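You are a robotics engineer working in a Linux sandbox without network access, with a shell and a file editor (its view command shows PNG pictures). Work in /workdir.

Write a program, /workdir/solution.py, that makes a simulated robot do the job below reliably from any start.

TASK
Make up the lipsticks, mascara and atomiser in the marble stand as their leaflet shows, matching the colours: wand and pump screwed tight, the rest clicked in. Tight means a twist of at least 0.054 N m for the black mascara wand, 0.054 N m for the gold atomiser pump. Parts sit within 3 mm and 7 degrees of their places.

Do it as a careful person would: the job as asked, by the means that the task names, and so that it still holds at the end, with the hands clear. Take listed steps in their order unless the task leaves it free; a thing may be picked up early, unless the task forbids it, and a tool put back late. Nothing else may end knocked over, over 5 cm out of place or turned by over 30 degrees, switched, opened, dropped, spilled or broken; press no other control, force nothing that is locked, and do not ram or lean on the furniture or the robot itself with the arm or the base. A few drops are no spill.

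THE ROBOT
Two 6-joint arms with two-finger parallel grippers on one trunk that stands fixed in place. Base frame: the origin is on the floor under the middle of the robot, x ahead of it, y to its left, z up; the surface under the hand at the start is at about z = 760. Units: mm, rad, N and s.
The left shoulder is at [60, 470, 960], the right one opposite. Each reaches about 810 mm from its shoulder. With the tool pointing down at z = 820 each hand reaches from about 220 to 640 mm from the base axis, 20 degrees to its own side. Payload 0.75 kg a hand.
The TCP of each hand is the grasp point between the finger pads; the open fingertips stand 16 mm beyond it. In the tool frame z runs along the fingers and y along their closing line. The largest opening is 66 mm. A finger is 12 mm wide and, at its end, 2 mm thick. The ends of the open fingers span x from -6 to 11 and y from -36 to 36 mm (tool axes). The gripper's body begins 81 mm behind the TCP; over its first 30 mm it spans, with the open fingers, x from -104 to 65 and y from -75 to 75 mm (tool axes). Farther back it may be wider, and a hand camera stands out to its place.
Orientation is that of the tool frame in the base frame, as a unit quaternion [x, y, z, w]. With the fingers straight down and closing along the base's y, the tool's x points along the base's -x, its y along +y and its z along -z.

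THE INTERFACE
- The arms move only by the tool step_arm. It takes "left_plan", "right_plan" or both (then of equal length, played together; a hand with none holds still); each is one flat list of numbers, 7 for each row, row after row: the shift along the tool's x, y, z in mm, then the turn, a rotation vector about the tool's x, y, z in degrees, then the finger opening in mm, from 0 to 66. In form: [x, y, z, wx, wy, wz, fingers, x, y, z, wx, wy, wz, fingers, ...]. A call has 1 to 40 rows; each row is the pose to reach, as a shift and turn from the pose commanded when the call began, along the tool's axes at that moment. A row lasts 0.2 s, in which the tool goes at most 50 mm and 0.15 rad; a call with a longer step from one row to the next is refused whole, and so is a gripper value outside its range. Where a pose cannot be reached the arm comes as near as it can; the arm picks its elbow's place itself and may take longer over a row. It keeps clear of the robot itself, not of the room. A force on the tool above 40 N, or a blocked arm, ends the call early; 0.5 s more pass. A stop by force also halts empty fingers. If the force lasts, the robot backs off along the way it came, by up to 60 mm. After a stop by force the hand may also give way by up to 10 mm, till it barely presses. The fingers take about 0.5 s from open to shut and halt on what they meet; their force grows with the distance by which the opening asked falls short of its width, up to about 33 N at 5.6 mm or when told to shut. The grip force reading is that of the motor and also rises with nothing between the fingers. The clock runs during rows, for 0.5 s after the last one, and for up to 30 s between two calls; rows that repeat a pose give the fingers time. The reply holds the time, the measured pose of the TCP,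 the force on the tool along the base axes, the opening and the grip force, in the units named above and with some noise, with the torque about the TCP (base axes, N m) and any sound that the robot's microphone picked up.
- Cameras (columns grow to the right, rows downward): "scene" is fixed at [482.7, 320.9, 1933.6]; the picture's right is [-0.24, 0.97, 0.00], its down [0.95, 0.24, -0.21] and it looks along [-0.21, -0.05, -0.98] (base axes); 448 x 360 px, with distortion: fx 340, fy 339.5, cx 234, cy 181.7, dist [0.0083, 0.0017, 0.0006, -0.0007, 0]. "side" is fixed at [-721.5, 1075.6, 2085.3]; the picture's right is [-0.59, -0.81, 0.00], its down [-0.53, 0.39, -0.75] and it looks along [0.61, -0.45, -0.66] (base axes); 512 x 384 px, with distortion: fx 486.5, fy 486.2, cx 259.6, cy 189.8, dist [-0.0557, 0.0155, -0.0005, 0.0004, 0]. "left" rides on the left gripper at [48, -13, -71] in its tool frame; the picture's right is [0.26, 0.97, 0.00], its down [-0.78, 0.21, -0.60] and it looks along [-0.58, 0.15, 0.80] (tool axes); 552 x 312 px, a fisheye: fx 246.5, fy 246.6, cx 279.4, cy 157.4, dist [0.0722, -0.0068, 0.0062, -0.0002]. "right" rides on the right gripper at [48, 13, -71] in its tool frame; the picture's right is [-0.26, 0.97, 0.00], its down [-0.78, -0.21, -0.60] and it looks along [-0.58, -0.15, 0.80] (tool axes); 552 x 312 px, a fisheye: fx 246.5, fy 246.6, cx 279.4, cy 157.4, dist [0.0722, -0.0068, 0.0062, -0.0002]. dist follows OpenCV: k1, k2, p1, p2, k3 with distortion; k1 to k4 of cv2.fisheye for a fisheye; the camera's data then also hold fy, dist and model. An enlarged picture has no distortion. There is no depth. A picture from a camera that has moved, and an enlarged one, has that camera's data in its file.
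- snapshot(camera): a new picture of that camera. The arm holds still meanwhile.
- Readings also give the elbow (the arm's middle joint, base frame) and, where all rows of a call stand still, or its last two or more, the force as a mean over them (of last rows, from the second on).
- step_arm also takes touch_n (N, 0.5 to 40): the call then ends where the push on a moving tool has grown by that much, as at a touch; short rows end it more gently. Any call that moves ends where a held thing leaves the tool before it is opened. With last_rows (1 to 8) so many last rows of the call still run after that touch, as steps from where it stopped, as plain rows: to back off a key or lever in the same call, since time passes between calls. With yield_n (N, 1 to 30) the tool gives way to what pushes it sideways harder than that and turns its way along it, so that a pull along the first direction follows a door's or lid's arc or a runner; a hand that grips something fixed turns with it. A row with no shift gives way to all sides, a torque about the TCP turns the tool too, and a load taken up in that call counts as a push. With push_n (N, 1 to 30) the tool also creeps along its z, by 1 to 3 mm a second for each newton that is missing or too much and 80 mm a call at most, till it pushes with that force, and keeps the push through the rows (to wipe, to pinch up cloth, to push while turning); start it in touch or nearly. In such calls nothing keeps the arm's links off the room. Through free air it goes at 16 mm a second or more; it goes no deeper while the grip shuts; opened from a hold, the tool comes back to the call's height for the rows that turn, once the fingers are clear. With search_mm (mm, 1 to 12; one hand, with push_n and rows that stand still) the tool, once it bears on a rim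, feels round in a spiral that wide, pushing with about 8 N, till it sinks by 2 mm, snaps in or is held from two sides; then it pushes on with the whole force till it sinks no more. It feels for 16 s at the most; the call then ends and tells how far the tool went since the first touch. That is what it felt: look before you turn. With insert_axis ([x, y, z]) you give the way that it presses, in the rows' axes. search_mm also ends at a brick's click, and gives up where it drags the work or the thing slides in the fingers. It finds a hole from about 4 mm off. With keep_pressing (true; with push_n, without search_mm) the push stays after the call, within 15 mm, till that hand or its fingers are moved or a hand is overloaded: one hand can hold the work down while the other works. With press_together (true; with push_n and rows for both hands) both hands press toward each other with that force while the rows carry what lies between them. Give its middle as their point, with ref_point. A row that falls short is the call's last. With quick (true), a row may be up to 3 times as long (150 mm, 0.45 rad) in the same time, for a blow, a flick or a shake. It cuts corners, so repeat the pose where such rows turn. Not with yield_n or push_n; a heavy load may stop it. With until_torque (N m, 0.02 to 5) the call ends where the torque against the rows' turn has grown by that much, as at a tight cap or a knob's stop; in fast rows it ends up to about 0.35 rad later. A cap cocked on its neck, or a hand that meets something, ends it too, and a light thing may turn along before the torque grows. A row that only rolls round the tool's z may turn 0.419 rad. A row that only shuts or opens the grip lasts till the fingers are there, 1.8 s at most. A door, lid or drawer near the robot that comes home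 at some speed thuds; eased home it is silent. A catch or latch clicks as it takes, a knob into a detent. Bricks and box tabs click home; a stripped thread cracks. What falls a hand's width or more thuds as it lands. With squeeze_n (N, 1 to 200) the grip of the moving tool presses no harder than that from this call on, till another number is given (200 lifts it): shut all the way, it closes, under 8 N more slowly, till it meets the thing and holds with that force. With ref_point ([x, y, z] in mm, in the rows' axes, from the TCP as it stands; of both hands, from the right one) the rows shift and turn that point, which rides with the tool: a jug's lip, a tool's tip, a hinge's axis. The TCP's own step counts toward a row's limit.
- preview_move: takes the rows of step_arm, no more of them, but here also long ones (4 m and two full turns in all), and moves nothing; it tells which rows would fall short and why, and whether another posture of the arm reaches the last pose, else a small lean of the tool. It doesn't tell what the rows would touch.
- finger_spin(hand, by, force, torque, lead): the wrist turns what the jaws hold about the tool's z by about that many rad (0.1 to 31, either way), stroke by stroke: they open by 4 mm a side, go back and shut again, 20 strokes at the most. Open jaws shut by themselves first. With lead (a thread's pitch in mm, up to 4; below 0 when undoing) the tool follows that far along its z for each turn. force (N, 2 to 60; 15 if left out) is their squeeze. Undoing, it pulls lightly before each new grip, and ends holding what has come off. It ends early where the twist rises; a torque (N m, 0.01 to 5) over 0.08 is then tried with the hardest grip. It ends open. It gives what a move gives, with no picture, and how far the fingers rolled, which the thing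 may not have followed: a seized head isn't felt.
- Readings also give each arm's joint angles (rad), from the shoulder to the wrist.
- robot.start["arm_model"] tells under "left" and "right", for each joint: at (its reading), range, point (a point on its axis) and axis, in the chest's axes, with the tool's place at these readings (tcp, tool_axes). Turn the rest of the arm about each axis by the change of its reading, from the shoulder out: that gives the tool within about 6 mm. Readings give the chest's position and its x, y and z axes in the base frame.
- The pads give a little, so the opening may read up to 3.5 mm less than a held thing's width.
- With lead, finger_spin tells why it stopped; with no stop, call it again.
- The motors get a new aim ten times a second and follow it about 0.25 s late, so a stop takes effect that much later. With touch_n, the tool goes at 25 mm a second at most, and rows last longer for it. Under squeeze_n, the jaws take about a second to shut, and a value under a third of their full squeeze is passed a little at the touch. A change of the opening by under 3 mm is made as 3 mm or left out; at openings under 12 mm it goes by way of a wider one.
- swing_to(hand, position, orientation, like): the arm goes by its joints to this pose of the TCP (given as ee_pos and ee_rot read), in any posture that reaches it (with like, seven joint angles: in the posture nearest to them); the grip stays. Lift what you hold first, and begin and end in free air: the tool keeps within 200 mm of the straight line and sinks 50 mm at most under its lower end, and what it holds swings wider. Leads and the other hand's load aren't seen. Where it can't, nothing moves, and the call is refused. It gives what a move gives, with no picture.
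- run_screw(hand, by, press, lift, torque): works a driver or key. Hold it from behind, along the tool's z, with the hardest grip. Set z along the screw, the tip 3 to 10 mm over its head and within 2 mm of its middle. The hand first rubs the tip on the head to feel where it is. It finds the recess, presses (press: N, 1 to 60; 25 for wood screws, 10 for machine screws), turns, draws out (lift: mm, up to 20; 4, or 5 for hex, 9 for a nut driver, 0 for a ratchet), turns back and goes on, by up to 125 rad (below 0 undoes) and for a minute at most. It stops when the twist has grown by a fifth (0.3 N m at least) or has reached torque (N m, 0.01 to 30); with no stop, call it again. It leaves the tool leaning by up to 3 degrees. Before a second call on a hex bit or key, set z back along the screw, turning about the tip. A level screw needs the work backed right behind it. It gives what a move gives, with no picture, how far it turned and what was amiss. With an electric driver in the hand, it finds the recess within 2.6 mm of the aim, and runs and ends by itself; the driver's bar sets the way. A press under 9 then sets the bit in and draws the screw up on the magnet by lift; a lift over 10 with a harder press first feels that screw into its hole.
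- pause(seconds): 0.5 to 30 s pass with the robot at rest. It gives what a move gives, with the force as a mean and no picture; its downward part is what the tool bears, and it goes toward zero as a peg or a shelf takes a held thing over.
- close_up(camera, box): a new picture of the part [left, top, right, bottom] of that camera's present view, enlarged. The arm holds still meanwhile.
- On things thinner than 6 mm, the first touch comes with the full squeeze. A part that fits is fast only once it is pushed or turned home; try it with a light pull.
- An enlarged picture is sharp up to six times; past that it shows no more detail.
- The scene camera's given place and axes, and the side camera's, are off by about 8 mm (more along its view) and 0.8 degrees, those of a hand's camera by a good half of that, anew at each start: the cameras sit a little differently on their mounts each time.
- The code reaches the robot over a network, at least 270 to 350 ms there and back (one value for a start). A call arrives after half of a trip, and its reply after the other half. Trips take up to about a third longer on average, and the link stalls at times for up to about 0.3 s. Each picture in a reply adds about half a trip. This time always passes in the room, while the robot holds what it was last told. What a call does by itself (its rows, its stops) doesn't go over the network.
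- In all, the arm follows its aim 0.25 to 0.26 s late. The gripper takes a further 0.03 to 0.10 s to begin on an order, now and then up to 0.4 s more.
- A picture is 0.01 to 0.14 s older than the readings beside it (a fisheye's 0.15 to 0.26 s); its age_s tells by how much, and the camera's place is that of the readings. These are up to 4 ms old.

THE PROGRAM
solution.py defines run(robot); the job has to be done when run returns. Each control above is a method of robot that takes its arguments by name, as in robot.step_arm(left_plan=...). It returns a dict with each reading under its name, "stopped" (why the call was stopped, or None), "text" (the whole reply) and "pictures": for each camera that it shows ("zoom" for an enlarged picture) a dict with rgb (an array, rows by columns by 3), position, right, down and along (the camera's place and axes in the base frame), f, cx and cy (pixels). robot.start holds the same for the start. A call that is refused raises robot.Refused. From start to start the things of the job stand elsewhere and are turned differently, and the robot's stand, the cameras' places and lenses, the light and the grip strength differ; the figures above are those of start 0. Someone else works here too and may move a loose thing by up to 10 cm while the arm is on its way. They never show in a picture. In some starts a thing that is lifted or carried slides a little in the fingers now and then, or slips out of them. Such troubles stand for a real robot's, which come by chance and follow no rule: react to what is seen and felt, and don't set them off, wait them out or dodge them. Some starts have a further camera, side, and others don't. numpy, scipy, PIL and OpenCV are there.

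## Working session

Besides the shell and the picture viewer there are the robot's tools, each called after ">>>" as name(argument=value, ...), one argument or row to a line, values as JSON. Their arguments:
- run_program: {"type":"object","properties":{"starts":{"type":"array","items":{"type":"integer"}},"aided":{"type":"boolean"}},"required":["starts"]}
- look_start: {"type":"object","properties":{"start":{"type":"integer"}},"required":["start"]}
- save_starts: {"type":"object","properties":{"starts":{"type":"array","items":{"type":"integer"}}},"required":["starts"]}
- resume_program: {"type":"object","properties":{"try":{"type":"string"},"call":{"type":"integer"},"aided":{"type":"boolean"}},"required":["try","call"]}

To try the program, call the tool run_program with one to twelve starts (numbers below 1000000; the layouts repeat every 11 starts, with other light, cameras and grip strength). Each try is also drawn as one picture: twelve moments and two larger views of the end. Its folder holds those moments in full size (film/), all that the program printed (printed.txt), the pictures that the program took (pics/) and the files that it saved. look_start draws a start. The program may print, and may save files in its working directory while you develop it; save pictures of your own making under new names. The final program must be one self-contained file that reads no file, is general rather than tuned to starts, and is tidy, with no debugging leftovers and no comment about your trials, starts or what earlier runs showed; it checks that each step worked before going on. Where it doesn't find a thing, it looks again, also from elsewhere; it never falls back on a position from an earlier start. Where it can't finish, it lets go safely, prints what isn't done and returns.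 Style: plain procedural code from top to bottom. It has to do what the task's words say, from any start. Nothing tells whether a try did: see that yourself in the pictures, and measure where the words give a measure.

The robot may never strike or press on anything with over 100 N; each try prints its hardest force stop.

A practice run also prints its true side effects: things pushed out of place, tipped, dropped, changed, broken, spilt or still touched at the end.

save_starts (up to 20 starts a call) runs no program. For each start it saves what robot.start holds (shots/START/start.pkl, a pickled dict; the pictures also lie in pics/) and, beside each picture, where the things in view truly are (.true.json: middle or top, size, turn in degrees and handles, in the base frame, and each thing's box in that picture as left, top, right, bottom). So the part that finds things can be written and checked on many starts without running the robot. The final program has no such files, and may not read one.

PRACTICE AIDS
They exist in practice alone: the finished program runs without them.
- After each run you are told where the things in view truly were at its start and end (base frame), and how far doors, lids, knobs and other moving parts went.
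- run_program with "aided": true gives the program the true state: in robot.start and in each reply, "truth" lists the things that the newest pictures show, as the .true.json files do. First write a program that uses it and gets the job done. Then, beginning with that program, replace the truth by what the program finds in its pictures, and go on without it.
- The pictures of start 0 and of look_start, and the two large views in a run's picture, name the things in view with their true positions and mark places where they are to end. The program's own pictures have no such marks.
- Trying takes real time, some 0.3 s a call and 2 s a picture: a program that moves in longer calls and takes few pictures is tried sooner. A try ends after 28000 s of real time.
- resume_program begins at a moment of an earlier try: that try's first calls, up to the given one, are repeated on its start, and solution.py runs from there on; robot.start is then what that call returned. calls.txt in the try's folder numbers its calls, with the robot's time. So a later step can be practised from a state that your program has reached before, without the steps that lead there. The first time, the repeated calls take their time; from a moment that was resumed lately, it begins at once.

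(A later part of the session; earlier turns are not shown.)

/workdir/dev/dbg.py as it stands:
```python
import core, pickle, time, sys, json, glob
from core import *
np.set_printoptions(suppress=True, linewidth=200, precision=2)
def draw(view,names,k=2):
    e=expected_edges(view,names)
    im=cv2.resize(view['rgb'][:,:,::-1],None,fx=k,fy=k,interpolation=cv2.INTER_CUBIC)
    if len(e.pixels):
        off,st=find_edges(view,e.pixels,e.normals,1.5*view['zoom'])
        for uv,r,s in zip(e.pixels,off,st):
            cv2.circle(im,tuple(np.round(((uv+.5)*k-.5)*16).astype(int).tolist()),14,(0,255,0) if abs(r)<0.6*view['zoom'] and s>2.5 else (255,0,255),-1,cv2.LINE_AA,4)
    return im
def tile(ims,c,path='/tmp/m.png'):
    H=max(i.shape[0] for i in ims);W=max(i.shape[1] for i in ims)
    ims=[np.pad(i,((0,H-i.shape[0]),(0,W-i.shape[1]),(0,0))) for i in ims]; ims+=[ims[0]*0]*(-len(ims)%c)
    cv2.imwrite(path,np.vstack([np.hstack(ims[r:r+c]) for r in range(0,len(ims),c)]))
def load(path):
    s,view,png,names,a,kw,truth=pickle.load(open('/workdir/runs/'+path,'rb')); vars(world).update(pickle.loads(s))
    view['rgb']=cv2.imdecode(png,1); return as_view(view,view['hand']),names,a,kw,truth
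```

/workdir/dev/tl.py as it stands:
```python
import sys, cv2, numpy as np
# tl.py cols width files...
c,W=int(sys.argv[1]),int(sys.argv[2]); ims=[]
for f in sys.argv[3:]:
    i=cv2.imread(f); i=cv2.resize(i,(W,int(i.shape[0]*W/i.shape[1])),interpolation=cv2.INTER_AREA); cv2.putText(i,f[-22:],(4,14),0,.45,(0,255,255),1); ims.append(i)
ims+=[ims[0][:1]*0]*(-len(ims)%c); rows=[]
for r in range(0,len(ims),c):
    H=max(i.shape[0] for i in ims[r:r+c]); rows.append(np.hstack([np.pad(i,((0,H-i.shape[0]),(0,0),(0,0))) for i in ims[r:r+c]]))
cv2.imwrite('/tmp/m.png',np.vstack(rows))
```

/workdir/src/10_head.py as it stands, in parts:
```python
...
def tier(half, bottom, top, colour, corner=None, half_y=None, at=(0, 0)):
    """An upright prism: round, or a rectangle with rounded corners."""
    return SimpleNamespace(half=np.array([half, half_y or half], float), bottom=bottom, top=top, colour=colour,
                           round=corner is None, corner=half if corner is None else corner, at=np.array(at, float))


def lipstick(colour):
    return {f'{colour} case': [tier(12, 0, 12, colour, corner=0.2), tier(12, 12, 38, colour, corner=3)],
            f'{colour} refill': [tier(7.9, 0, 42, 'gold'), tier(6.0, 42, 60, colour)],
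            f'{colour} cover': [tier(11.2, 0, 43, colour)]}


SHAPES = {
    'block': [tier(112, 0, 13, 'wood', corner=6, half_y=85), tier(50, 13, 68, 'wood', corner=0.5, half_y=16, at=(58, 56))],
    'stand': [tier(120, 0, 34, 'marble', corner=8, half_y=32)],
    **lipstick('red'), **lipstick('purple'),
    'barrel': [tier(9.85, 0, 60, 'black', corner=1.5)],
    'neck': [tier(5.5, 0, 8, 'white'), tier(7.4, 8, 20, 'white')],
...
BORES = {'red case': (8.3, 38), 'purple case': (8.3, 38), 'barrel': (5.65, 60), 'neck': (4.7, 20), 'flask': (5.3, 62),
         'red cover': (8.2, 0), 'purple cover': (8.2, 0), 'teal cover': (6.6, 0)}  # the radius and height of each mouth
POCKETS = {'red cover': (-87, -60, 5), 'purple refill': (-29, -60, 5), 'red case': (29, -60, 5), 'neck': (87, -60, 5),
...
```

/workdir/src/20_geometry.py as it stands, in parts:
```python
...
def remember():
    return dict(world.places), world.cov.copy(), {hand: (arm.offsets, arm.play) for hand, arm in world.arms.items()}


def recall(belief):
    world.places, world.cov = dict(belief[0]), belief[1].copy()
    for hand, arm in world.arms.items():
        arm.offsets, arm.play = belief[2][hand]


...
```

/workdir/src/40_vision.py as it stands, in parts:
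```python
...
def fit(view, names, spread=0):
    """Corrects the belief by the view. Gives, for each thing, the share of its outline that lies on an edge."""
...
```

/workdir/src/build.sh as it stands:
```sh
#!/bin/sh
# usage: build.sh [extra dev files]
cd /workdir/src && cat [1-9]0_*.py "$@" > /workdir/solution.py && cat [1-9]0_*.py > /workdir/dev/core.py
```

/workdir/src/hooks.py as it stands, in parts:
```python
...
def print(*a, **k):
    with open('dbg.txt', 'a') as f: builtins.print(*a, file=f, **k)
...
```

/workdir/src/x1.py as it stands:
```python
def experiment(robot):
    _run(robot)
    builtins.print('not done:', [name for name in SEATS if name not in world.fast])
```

View /tmp/m.png

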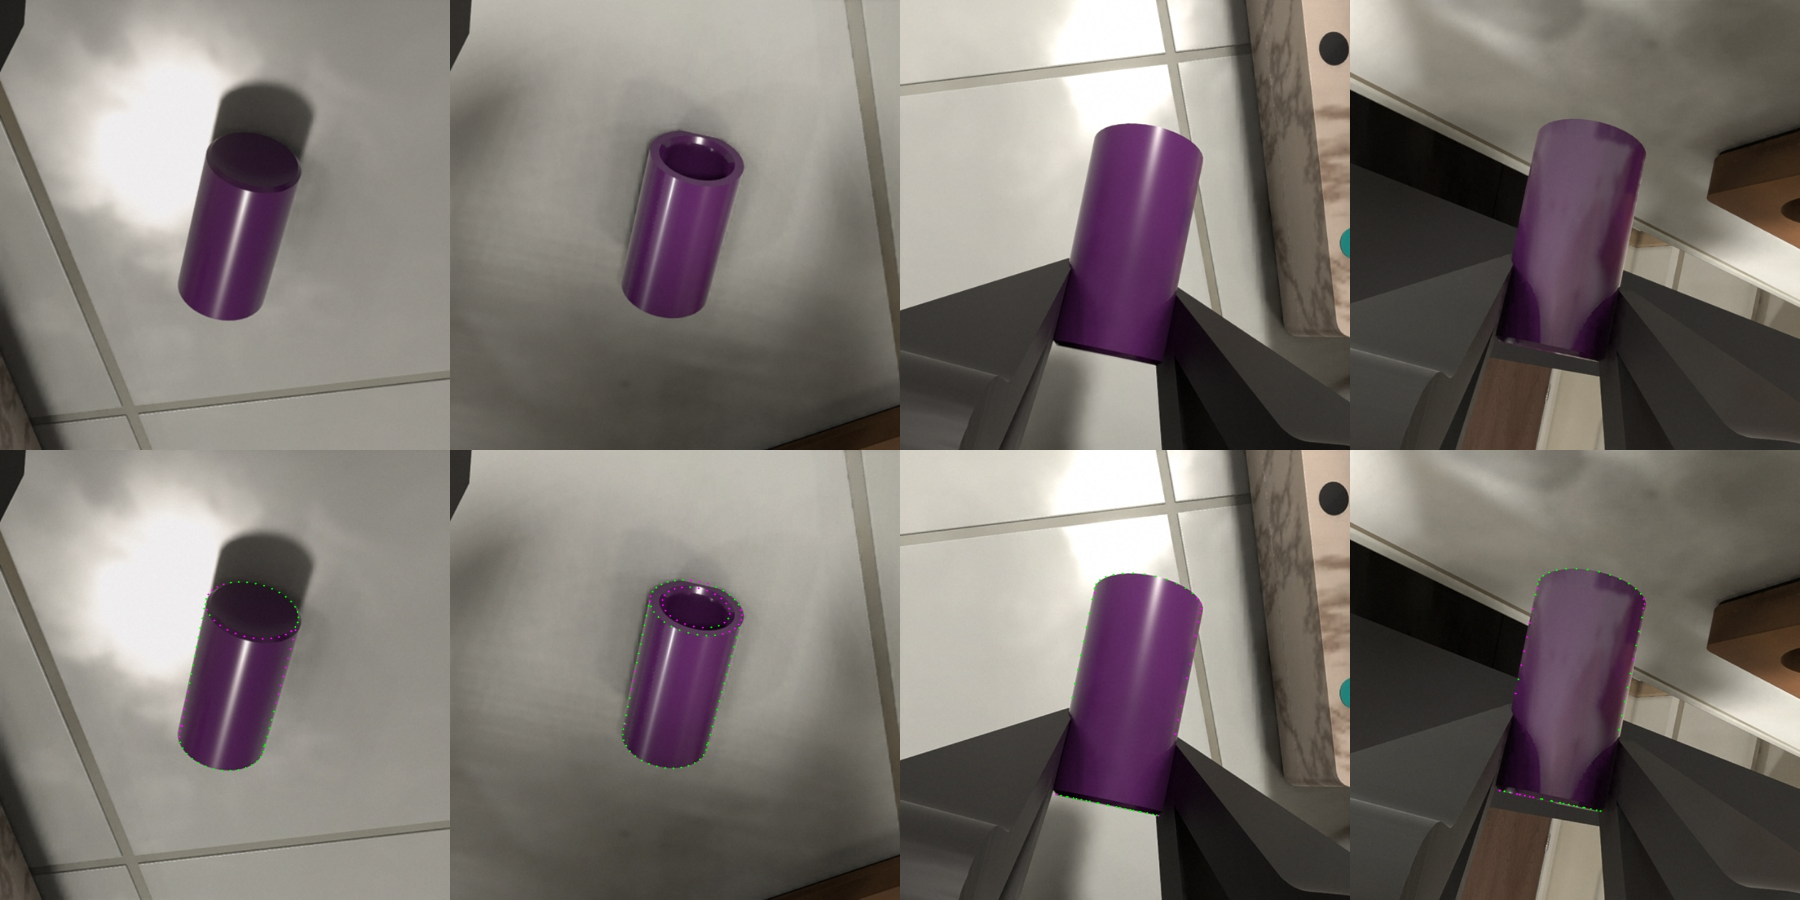

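```bash
cd /workdir/dev; cat > t11.py <<'E'
from dbg import *
view,names,a,kw,truth=load('030_start7/fits/018.pkl'); name=names[-1]
b=remember()
for R,L in ((11.2,43),(11.35,43),(11.5,43),(11.35,42.5),(11.35,43.5)):
  for r in (7.6,8,8.4,8.7,9,9.3):
    recall(b); core.BORES[name]=(r,0); SHAPES[name][0]=tier(R,0,L,'purple')
    s=fit(view,names,spread=5)[name]; print(R,L,r,round(s,2),end=' | ')
  print()
E
python3 t11.py
```

```text
11.2 43 7.6 0.68 | 11.2 43 8 0.65 | 11.2 43 8.4 0.66 | 11.2 43 8.7 0.77 | 11.2 43 9 0.83 | 11.2 43 9.3 0.81 | 
11.35 43 7.6 0.71 | 11.35 43 8 0.72 | 11.35 43 8.4 0.76 | 11.35 43 8.7 0.81 | 11.35 43 9 0.85 | 11.35 43 9.3 0.84 | 
11.5 43 7.6 0.62 | 11.5 43 8 0.68 | 11.5 43 8.4 0.64 | 11.5 43 8.7 0.76 | 11.5 43 9 0.82 | 11.5 43 9.3 0.72 | 
11.35 42.5 7.6 0.76 | 11.35 42.5 8 0.74 | 11.35 42.5 8.4 0.66 | 11.35 42.5 8.7 0.82 | 11.35 42.5 9 0.86 | 11.35 42.5 9.3 0.92 | 
11.35 43.5 7.6 0.67 | 11.35 43.5 8 0.68 | 11.35 43.5 8.4 0.7 | 11.35 43.5 8.7 0.75 | 11.35 43.5 9 0.74 | 11.35 43.5 9.3 0.74 | 
```

```bash
cd /workdir/src; sed -i "s/'red cover': (8.2, 0), 'purple cover': (8.2, 0), 'teal cover': (6.6, 0)/'red cover': (9.1, 0), 'purple cover': (9.1, 0), 'teal cover': (7.5, 0)/; s/\[tier(11.2, 0, 43, colour)\]/[tier(11.3, 0, 42.8, colour)]/" 10_head.py; ./build.sh hooks.py x1.py; cat > ../dev/sum.sh <<'E'
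#!/bin/sh
for d in "$@"; do echo "=== $d"; grep -v "^  fit\|lowered\|aimed\|at grasp\|in hand\|set down\|MARK hover\|MARK round\|stroke\|heard: snap\|pushed 12\|from the side" $d/dbg.txt | sed 's/np.float64//g' | cut -c1-170 | head -${N:-70}; done
E
chmod +x ../dev/sum.sh
```

```text
(no output)
```

>>> run_program(
  starts=[8,9],
  aided=true,
)

```text
start 8: the program ran to its end; ended at 554 s after 335 calls; force stops 0; side effects: none; picture: runs/031_start8/film.png
truly, at the start (base frame, mm): marble stand middle [482.0, 173.0, 777.0], turned -66.0 degrees; red lipstick case middle [347.0, -117.0, 784.0], turned -87.0 degrees; purple lipstick case middle [456.0, 5.0, 784.0], turned -87.0 degrees; black mascara barrel middle [460.0, -52.0, 795.0], turned -87.0 degrees; teal atomiser flask middle [408.0, -172.0, 796.0], turned -87.0 degrees; red lipstick refill middle [402.0, -56.0, 795.0], turned -87.0 degrees; purple lipstick refill middle [344.0, -59.0, 795.0], turned -87.0 degrees; red lipstick cover middle [340.0, -1.0, 786.0], turned -87.0 degrees; purple lipstick cover middle [398.0, 2.0, 786.0], turned -87.0 degrees; white mascara neck middle [350.0, -175.0, 775.0], turned -87.0 degrees; black mascara wand middle [463.0, -110.0, 825.0], turned -87.0 degrees; gold atomiser pump middle [466.0, -168.0, 820.0], turned -87.0 degrees; teal atomiser cover middle [405.0, -114.0, 776.0], turned -87.0 degrees; refill block middle [405.0, -85.0, 794.0], turned -87.0 degrees; eye pencil middle [719.0, 82.0, 835.0], turned -89.0 degrees
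truly, at the end (base frame, mm): marble stand middle [482.0, 173.0, 777.0], turned -66.0 degrees; red lipstick case middle [302.0, 66.0, 779.0], turned -59.0 degrees; purple lipstick case middle [362.0, 66.0, 779.0], turned -59.0 degrees; black mascara barrel middle [280.0, -34.0, 790.0], turned -74.0 degrees; teal atomiser flask middle [281.0, 16.0, 791.0], turned -149.0 degrees; red lipstick refill middle [401.0, -56.0, 795.0], turned -87.0 degrees; purple lipstick refill middle [343.0, -59.0, 795.0], turned -87.0 degrees; red lipstick cover middle [340.0, -2.0, 786.0], turned -87.0 degrees; purple lipstick cover middle [398.0, 2.0, 786.0], turned -87.0 degrees; white mascara neck middle [350.0, -175.0, 775.0], turned -87.0 degrees; black mascara wand middle [462.0, -111.0, 825.0], turned -87.0 degrees; gold atomiser pump middle [466.0, -169.0, 820.0], turned -87.0 degrees; teal atomiser cover middle [404.0, -114.0, 776.0], turned -87.0 degrees; refill block middle [405.0, -85.0, 794.0], turned -87.0 degrees; make-up set leaflet middle [486.0, 613.0, 893.0], turned -74.0 degrees; lipstick cap middle [738.0, 206.0, 806.0], turned 174.0 degrees
not done: ['red case', 'purple case', 'barrel', 'flask', 'red refill', 'purple refill', 'red cover', 'purple cover', 'neck', 'wand', 'pump', 'teal cover']

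start 9: the program ran to its end; ended at 1246 s after 716 calls; force stops 0; side effects: none; picture: runs/031_start9/film.png
truly, at the start (base frame, mm): marble stand middle [437.0, 180.0, 777.0], turned -117.0 degrees; red lipstick case middle [372.0, -129.0, 784.0], turned -78.0 degrees; purple lipstick case middle [461.0, 8.0, 784.0], turned -78.0 degrees; black mascara barrel middle [473.0, -48.0, 795.0], turned -78.0 degrees; teal atomiser flask middle [441.0, -174.0, 796.0], turned -78.0 degrees; red lipstick refill middle [417.0, -61.0, 795.0], turned -78.0 degrees; purple lipstick refill middle [360.0, -73.0, 795.0], turned -78.0 degrees; red lipstick cover middle [348.0, -16.0, 786.0], turned -78.0 degrees; purple lipstick cover middle [405.0, -4.0, 786.0], turned -78.0 degrees; white mascara neck middle [384.0, -186.0, 775.0], turned -78.0 degrees; black mascara wand middle [485.0, -105.0, 825.0], turned -78.0 degrees; gold atomiser pump middle [498.0, -162.0, 820.0], turned -78.0 degrees; teal atomiser cover middle [429.0, -117.0, 776.0], turned -78.0 degrees; refill block middle [425.0, -88.0, 794.0], turned -78.0 degrees; eye pencil middle [719.0, 82.0, 835.0], turned -89.0 degrees; slim lipstick cap middle [736.0, 157.0, 828.0], turned 170.0 degrees
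truly, at the end (base frame, mm): marble stand middle [437.0, 180.0, 777.0], turned -117.0 degrees; red lipstick case middle [478.0, 260.0, 791.0], turned -26.0 degrees; purple lipstick case middle [451.0, 207.0, 791.0], turned -25.0 degrees; black mascara barrel middle [423.0, 153.0, 802.0], turned -27.0 degrees; teal atomiser flask middle [396.0, 100.0, 803.0], turned -27.0 degrees; red lipstick refill middle [478.0, 260.0, 818.0], turned -56.0 degrees; purple lipstick refill middle [451.0, 207.0, 818.0], turned -55.0 degrees; red lipstick cover middle [478.0, 260.0, 832.0], turned -54.0 degrees; purple lipstick cover middle [451.0, 207.0, 832.0], turned -53.0 degrees; white mascara neck middle [423.0, 153.0, 834.0], turned -27.0 degrees; black mascara wand middle [225.0, 374.0, 770.0], turned 41.0 degrees; gold atomiser pump middle [396.0, 100.0, 817.0], turned -76.0 degrees; teal atomiser cover middle [396.0, 100.0, 850.0], turned -88.0 degrees; refill block middle [421.0, -90.0, 794.0], turned -78.0 degrees; make-up set leaflet middle [477.0, 616.0, 893.0], turned -89.0 degrees; lipstick cap middle [738.0, 206.0, 806.0], turned 174.0 degrees
not done: ['wand']
```

```bash
cd /workdir/runs; ../dev/sum.sh 031*
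```

```text
=== 031_start8
== MARK surveyed call 22
Trouble: the stand is not where it was
== MARK mishap red case call 60
Trouble: the stand is nowhere to be seen
Trouble: the stand is nowhere to be seen
== MARK done red case False call 73
Trouble: the purple case does not go in
== MARK mishap purple case call 188
Trouble: the stand is nowhere to be seen
Trouble: the stand is nowhere to be seen
== MARK done purple case False call 202
Trouble: the left hand cannot reach [520.  85. 935.]
== MARK mishap barrel call 249
Trouble: the stand is nowhere to be seen
Trouble: the stand is nowhere to be seen
== MARK done barrel False call 263
Trouble: the left hand cannot reach [543.  30. 933.]
== MARK mishap flask call 309
Trouble: the stand is nowhere to be seen
Trouble: the stand is nowhere to be seen
== MARK done flask False call 323
Not done: red case, purple case, barrel, flask, red refill, purple refill, red cover, purple cover, neck, wand, pump, teal cover
=== 031_start9
== MARK surveyed call 22
seated red case [ 0.14  0.1  11.55] [(0.97), (0.97)] [([478.0, 260.0, 791.0], 0)]
== MARK done red case True call 72
seated purple case [ 0.11 -0.06 11.2 ] [(0.82), (0.82)] [([451.0, 207.0, 791.0], 0)]
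== MARK done purple case True call 121
seated barrel [ 0.07 -0.12 25.85] [(0.26), (0.36)] [([419.0, 155.0, 815.0], 12)]
seated barrel [ 0.   -0.01 11.79] [(0.23), (0.21)] [([419.0, 155.0, 815.0], 12)]
== MARK done barrel True call 194
seated flask [ 0.02  0.03 11.66] [(0.65), (0.65)] [([396.0, 100.0, 803.0], 0)]
== MARK done flask True call 243
  pushed 22 [-0.77  1.12 12.9 ] ['snap']
   !!! MOVED #293 black mascara barrel [420.0, 155.0, 814.0] -27.0 -> [423.0, 153.0, 802.0] -27.0 0
seated red refill [-0.04  0.11 15.99] [(0.47)] [([478.0, 260.0, 818.0], 0)]
== MARK done red refill True call 297
  pushed 22 [ 0.43  1.63 12.12] ['snap']
seated purple refill [-0.14  0.06 15.99] [(0.6)] [([451.0, 207.0, 818.0], 0)]
== MARK done purple refill True call 347
  pushed 22 [-1.88  0.05 21.63] ['snap']
seated red cover [-0.04 -0.05 22.01] [(0.74)] [([478.0, 260.0, 832.0], 0)]
== MARK done red cover True call 402
  pushed 22 [-0.16  1.   21.06] ['snap']
seated purple cover [ 0.19  0.09 22.14] [(0.81)] [([451.0, 207.0, 832.0], 0)]
== MARK done purple cover True call 456
  pushed 22 [-0.75  0.38 50.94] ['snap']
seated neck [ 0.06  0.07 52.03] [(0.71)] [([423.0, 153.0, 834.0], 0)]
== MARK done neck True call 509
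transfer wand left 45.0
Trouble: the stand is not where it was
== MARK mishap wand call 527
Trouble: the stand is nowhere to be seen
Trouble: the stand is nowhere to be seen
== MARK done wand False call 541
Trouble: the left hand finds no place for the wand
   #542 step_arm TEXT ['heard: thud, thud']
transfer pump right 29.999999999999996
seated pump [ 0.04  0.13 15.42] [(0.63), (0.63)] [([396.0, 100.0, 823.0], 0)]
screwed pump [-0.12 -0.03  8.73] [([396.0, 100.0, 817.0], 0)]
== MARK done pump True call 662
  pushed 22 [ 0.1   0.77 57.83] ['snap']
seated teal cover [ 0.06  0.05 58.07] [(0.74)] [([396.0, 100.0, 850.0], 0)]
== MARK done teal cover True call 715
Not done: wand
```

```bash
cd /workdir/runs; sed -n '1,50p' 031_start8/dbg.txt | cut -c1-150; echo; sed -n '/MARK done purple case/,/MARK done barrel/p' 031_start9/dbg.txt | cut -c1-150 | tail -42;  sed -n '/MARK done neck/,/MARK done wand/p' 031_start9/dbg.txt | cut -c1-150 | head -30
```

```text
  fit 1 #15 right z1.0 pump(13) all 0.75 own 0.78 B 0.88 S -1.00 moved [-0.64 -1.1  -1.91] [-0.26  2.33  1.09]
  fit 2 #16 left z1.0 stand(1) all 0.66 own 0.66 B -1.00 S 0.66 moved [-6.81  0.73  0.07] [ 0.07  0.98 -3.27]
  fit 3 #19 right z1.0 pump(13) all 0.75 own 0.75 B 0.91 S -1.00 moved [ 1.86 -5.81 -0.82] [-0.26 -0.03 -0.07]
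  fit 4 #19 right z1.0 stand(14) all 0.66 own 0.34 B 0.91 S 0.34 moved [ 2.93 -7.71 -0.01] [-0.02  0.    0.26]
  fit 5 #22 left z1.0 stand(1) all 0.43 own 0.43 B -1.00 S 0.43 moved [0.66 0.09 0.63] [0.14 0.14 0.05]
  fit 6 #22 left z1.0 stand(14) all 0.59 own 0.42 B 1.00 S 0.42 moved [-0.12  0.43 -0.24] [0.3  0.23 0.17]
== MARK surveyed call 22
  fit 7 #25 right z1.0 red case(14) all 0.77 own 0.97 B 0.92 S 0.00 moved [ 0.29 -0.69  0.07] [-0.09 -0.02 -0.02]
  fit 8 #27 right z1.0 red case(14) all 0.77 own 0.74 B 0.95 S 0.00 moved [-0.46  0.05  0.38] [-0.02  0.05 -0.06]
  fit 9 #29 right z1.0 red case(14) all 0.77 own 0.76 B 0.97 S 0.00 moved [-0.5  -0.28  0.2 ] [-0.04  0.12 -0.09]
at grasp [ 0.02 -0.83 -0.04  0.    0.    0.  ]
  fit 10 #34 right z1.5 red case(1) all 0.64 own 0.64 B -1.00 S -1.00 moved [-0.69 -0.59  0.54] [-0.26  0.16  0.92]
in hand [10.37  0.35 38.58] 22.9
  fit 11 #37 right z1.5 red case(1) all 0.55 own 0.55 B -1.00 S -1.00 moved [-0.03  0.56 -0.29] [0.49 0.09 0.31]
  fit 12 #38 right z1.0 red case(14) all 0.62 own 0.32 B 1.00 S 0.81 moved [ 0.02  0.02 -0.01] [ 0.07 -0.01  0.02]
set down [-1.37 -0.05 -0.29 -0.    0.    0.01]
  fit 13 #43 right z1.0 stand(13) all 0.79 own 0.85 B 1.00 S 0.85 moved [0.14 0.19 0.03] [ 0.02 -0.02 -0.01]
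  fit 14 #43 right z1.0 red case(1) all 0.59 own 0.59 B -1.00 S -1.00 moved [ 0.62  0.31 -0.1 ] [ 0.02  0.   -0.8 ]
  fit 15 #46 left z1.0 stand(13) all 0.62 own 0.04 B 0.96 S 0.04 moved [0.42 0.92 0.88] [ 0.07 -0.13  0.  ]
  fit 16 #46 left z1.0 red case(1) all 0.85 own 0.85 B -1.00 S -1.00 moved [-0.02 -0.31 -0.2 ] [-0.01 -0.05  0.19]
  fit 17 #48 left z1.0 stand(13) all 0.62 own 0.04 B 0.92 S 0.04 moved [ 1.38 -0.44  0.54] [ 0.08 -0.13 -0.04]
  fit 18 #48 left z1.0 red case(1) all 0.79 own 0.79 B -1.00 S -1.00 moved [-0.37 -0.11  0.11] [-0.03  0.   -0.33]
  fit 19 #50 left z1.0 red case(14) all 0.72 own 0.83 B 0.93 S 0.00 moved [ 0.36 -0.43  0.59] [-0.14 -0.03 -0.26]
at grasp [ 0.27 -0.23 -0.34  0.    0.    0.  ]
  fit 20 #55 left z1.5 red case(1) all 0.63 own 0.63 B -1.00 S -1.00 moved [0.61 0.36 0.44] [-0.09 -0.56 -0.41]
in hand [ 1.62  0.21 40.63] 22.9
  fit 21 #57 left z1.5 red case(1) all 0.52 own 0.52 B -1.00 S -1.00 moved [-0.31 -0.02  0.3 ] [ 0.11  0.15 -0.25]
  fit 22 #58 left z1.0 red case(14) all 0.49 own 0.71 B 0.00 S 0.41 moved [ 0.04 -0.02 -0.09] [-0.01 -0.01  0.01]
  fit 23 #60 left z1.0 red case(14) all 0.51 own 0.77 B 0.00 S 0.39 moved [ 0.04 -0.01 -0.07] [-0.01 -0.02  0.02]
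Trouble: the stand is not where it was
== MARK mishap red case call 60
  fit 24 #67 right z1.0 pump(12) all 0.73 own 0.79 B 0.78 S -1.00 moved [ 0.37  0.97 -0.36] [-0.03  0.01 -0.02]
Trouble: the stand is nowhere to be seen
  fit 25 #73 right z1.0 pump(12) all 0.72 own 0.83 B 0.84 S -1.00 moved [ 0.17  0.18 -0.3 ] [-0.02  0.02  0.02]
Trouble: the stand is nowhere to be seen
== MARK done red case False call 73
  fit 26 #76 left z1.5 red case(1) all 0.64 own 0.64 B -1.00 S -1.00 moved [ 0.18 -0.08 -0.02] [-0.19 -0.18  0.16]
  fit 27 #77 left z1.0 red case(14) all 0.70 own 0.58 B 0.94 S 0.62 moved [ 0.   -0.02 -0.06] [0.   0.02 0.  ]
set down [-1.08 -0.8  -0.53 -0.    0.   -0.  ]
  fit 28 #82 left z1.0 stand(13) all 0.71 own 0.82 B 0.98 S 0.82 moved [-0.08  0.1  -0.01] [ 0.    0.03 -0.03]
  fit 29 #82 left z1.0 red case(1) all 0.84 own 0.84 B -1.00 S -1.00 moved [-0.25 -0.19  0.01] [-0.06 -0.01  0.68]
  fit 30 #88 right z1.0 purple case(13) all 0.62 own 0.43 B 0.93 S 0.29 moved [-0.59 -0.48 -0.36] [-0.02  0.01 -0.01]
  fit 31 #90 right z1.0 purple case(13) all 0.63 own 0.78 B 0.93 S 0.43 moved [-0.65 -0.42  0.23] [0.04 0.   0.02]
  fit 32 #92 right z1.0 purple case(13) all 0.46 own 0.63 B 1.00 S 0.03 moved [0.14 0.01 0.25] [-0.02 -0.01 -0.02]
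at grasp [-0.52  0.03  0.07 -0.    0.   -0.  ]
  fit 33 #99 right z1.5 purple case(1) all 0.62 own 0.62 B -1.00 S -1.00 moved [-0.44  0.03  0.37] [0.09 0.89 1.21]
in hand [16.45  0.57 37.16] 22.9
  fit 34 #101 right z1.5 purple case(1) all 0.52 own 0.52 B -1.00 S -1.00 moved [0.06 1.06 0.15] [ 1.54 -0.27  0.3 ]
  fit 35 #102 right z1.0 purple case(13) all 0.65 own 0.36 B 1.00 S 0.84 moved [ 0.02  0.02 -0.01] [0.06 0.01 0.01]
set down [-0.88 -1.07 -0.66 -0.   -0.   -0.  ]

  fit 52 #138 right z1.0 barrel(14) all 0.71 own 0.43 B 0.48 S 0.91 moved [ 0.   -0.01 -0.03] [-0.03  0.01  0.02]
set down [-0.16 -0.81 -1.38 -0.    0.   -0.  ]
  fit 53 #143 right z1.0 purple case(13) all 0.73 own 0.56 B 0.55 S 0.92 moved [-0.13 -0.3  -0.53] [-0.06  0.02 -0.06]
  fit 54 #143 right z1.0 barrel(1) all 0.54 own 0.54 B -1.00 S -1.00 moved [ 0.89 -0.59  0.04] [-0.01  0.01 -1.01]
  fit 55 #146 left z1.0 purple case(13) all 0.90 own 0.79 B 0.89 S 0.97 moved [ 0.05 -0.24 -0.31] [-0.    0.04 -0.04]
  fit 56 #146 left z1.0 barrel(1) all 0.69 own 0.69 B -1.00 S -1.00 moved [ 0.44 -0.67 -0.1 ] [ 0.01 -0.01  1.47]
  fit 57 #148 left z1.0 purple case(13) all 0.84 own 0.08 B 0.93 S 0.94 moved [0.07 0.3  0.15] [ 0.05  0.   -0.  ]
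  fit 58 #148 left z1.0 barrel(1) all 0.61 own 0.61 B -1.00 S -1.00 moved [ 0.09  0.02 -0.04] [-0.   -0.01 -0.22]
  fit 59 #150 left z1.0 barrel(14) all 0.73 own 0.56 B 0.97 S 0.90 moved [0.25 0.06 0.09] [-0.01 -0.04  0.01]
at grasp [ 0.69  0.48 -0.24  0.   -0.   -0.  ]
  fit 60 #155 left z1.5 barrel(1) all 0.68 own 0.68 B -1.00 S -1.00 moved [ 0.81 -0.21  0.32] [ 0.05 -0.78 -0.1 ]
in hand [ 1.65  0.56 56.38] 18.9
  fit 61 #157 left z1.5 barrel(1) all 0.62 own 0.62 B -1.00 S -1.00 moved [ 0.02 -0.17 -0.05] [0.06 0.02 0.07]
  fit 62 #158 left z1.0 barrel(14) all 0.70 own 0.48 B 0.88 S 0.85 moved [-0.01  0.   -0.04] [-0.01  0.02 -0.01]
  fit 63 #160 left z1.0 barrel(14) all 0.69 own 0.45 B 0.86 S 0.82 moved [-0.01 -0.02 -0.02] [-0.03  0.01  0.  ]
== MARK hover barrel call 160
  fit 64 #162 left z1.5 barrel(14) all 0.72 own 0.56 B 0.00 S 0.70 moved [-0.07  0.06  0.07] [0.07 0.05 0.06]
  aimed barrel [ 0.38 -0.43 38.03] 0.3
  lowered [ 0.45  0.07 29.92]
  lowered [ 0.61  1.09 28.93]
  fit 65 #168 left z1.3 barrel(14) all 0.73 own 0.26 B 0.00 S 0.76 moved [-0.16 -0.53 -0.24] [-0.16 -0.08 -0.05]
  fit 66 #168 left z1.3 barrel(14) all 0.75 own 0.36 B 0.00 S 0.77 moved [-0.26 -0.62 -3.16] [ 0.28 -0.45  0.17]
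seated barrel [ 0.07 -0.12 25.85] [np.float64(0.26), np.float64(0.36)] [([419.0, 155.0, 815.0], 12)]
  fit 67 #170 left z1.0 barrel(14) all 0.69 own 0.32 B 0.91 S 0.82 moved [ 0.21 -0.32 -0.49] [-0.07  0.02 -0.02]
  fit 68 #172 left z1.0 barrel(14) all 0.66 own 0.16 B 0.82 S 0.80 moved [0.26 0.3  0.01] [ 0.02 -0.03  0.02]
  fit 69 #174 left z1.0 barrel(14) all 0.73 own 0.22 B 1.00 S 0.87 moved [ 0.06 -0.05  0.17] [-0.02  0.01  0.04]
at grasp [ 0.92  0.73 -0.31 -0.    0.    0.  ]
  fit 70 #179 left z1.5 barrel(1) all 0.29 own 0.29 B -1.00 S -1.00 moved [ 0.25 -1.98  3.69] [-0.85  2.07 -0.29]
  fit 71 #179 left z1.5 barrel(1) all 0.43 own 0.43 B -1.00 S -1.00 moved [ 3.49  2.7  -1.83] [  3.17 -12.63   0.37]
in hand [-1.35  3.25 58.64] 18.9
  fit 72 #181 left z1.5 barrel(1) all 0.57 own 0.57 B -1.00 S -1.00 moved [-1.24 -1.95  3.02] [-1.78  0.79 -0.24]
  fit 73 #182 left z1.0 barrel(14) all 0.70 own 0.49 B 0.93 S 0.87 moved [-0.02 -0.03 -0.02] [-0.03  0.02  0.02]
  fit 74 #184 left z1.0 barrel(14) all 0.69 own 0.47 B 0.76 S 0.85 moved [-0.01 -0.02 -0.03] [-0.01  0.01 -0.01]
== MARK hover barrel call 184
  fit 75 #186 left z1.5 barrel(14) all 0.70 own 0.61 B 0.00 S 0.62 moved [ 0.01 -0.03  0.1 ] [-0.04 -0.02  0.03]
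  aimed barrel [ 0.47  0.28 38.12] 0.1
  lowered [ 0.37  0.78 30.8 ]
  lowered [ 0.24  0.96 29.44]
  fit 76 #194 left z1.3 barrel(14) all 0.71 own 0.23 B 0.00 S 0.81 moved [-0.14 -0.37 -0.51] [ 0.02 -0.02 -0.09]
  fit 77 #194 left z1.3 barrel(14) all 0.70 own 0.21 B 0.00 S 0.82 moved [-0.25 -0.48 -1.66] [ 0.42 -0.48  0.  ]
seated barrel [ 0.   -0.01 11.79] [np.float64(0.23), np.float64(0.21)] [([419.0, 155.0, 815.0], 12)]
== MARK done barrel True call 194
== MARK done neck True call 509
transfer wand left 45.0
  fit 193 #512 left z1.0 wand(14) all 0.66 own 0.57 B 0.63 S 0.00 moved [0.2  3.49 0.15] [ 0.27 -0.12  0.15]
  fit 194 #514 left z1.0 wand(14) all 0.61 own 0.54 B 0.52 S 0.00 moved [ 0.09 -0.3  -0.03] [-0.1   0.01  0.01]
  fit 195 #516 left z1.0 wand(14) all 0.59 own 0.57 B 0.55 S 0.00 moved [0.59 0.76 0.66] [ 0.07 -0.13  0.03]
at grasp [ 0.56  0.39 -0.05  0.   -0.    0.  ]
  fit 196 #523 left z1.6 wand(1) all 0.84 own 0.84 B -1.00 S -1.00 moved [ 0.92 -1.32  1.16] [-0.42 -0.54  0.03]
in hand [-51.     0.51  63.3 ] 19.3
  fit 197 #526 left z1.6 wand(1) all 0.93 own 0.93 B -1.00 S -1.00 moved [-0.1  -0.23 -0.01] [-0.14  0.05  0.08]
  fit 198 #527 left z1.0 wand(14) all 0.73 own 0.76 B 0.90 S 0.35 moved [ 0.02  0.01 -0.03] [ 0. -0. -0.]
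Trouble: the stand is not where it was
== MARK mishap wand call 527
  fit 199 #535 right z1.0 pump(3) all 0.88 own 0.74 B 0.98 S -1.00 moved [ 1.13 -0.17 -0.79] [-0.11 -0.1   0.08]
Trouble: the stand is nowhere to be seen
  fit 200 #541 right z1.0 pump(3) all 0.92 own 0.79 B 1.00 S -1.00 moved [-0.02  0.12 -0.21] [-0.02 -0.02  0.05]
Trouble: the stand is nowhere to be seen
== MARK done wand False call 541
```

```bash
cd /workdir/runs; python3 ../dev/tl.py 2 950 031_start8/fits/002.jpg 031_start8/fits/005.jpg 031_start8/fits/023.jpg 031_start9/fits/198.jpg 031_start9/fits/065.jpg 031_start9/fits/076.jpg
```

```text
(no output)
```

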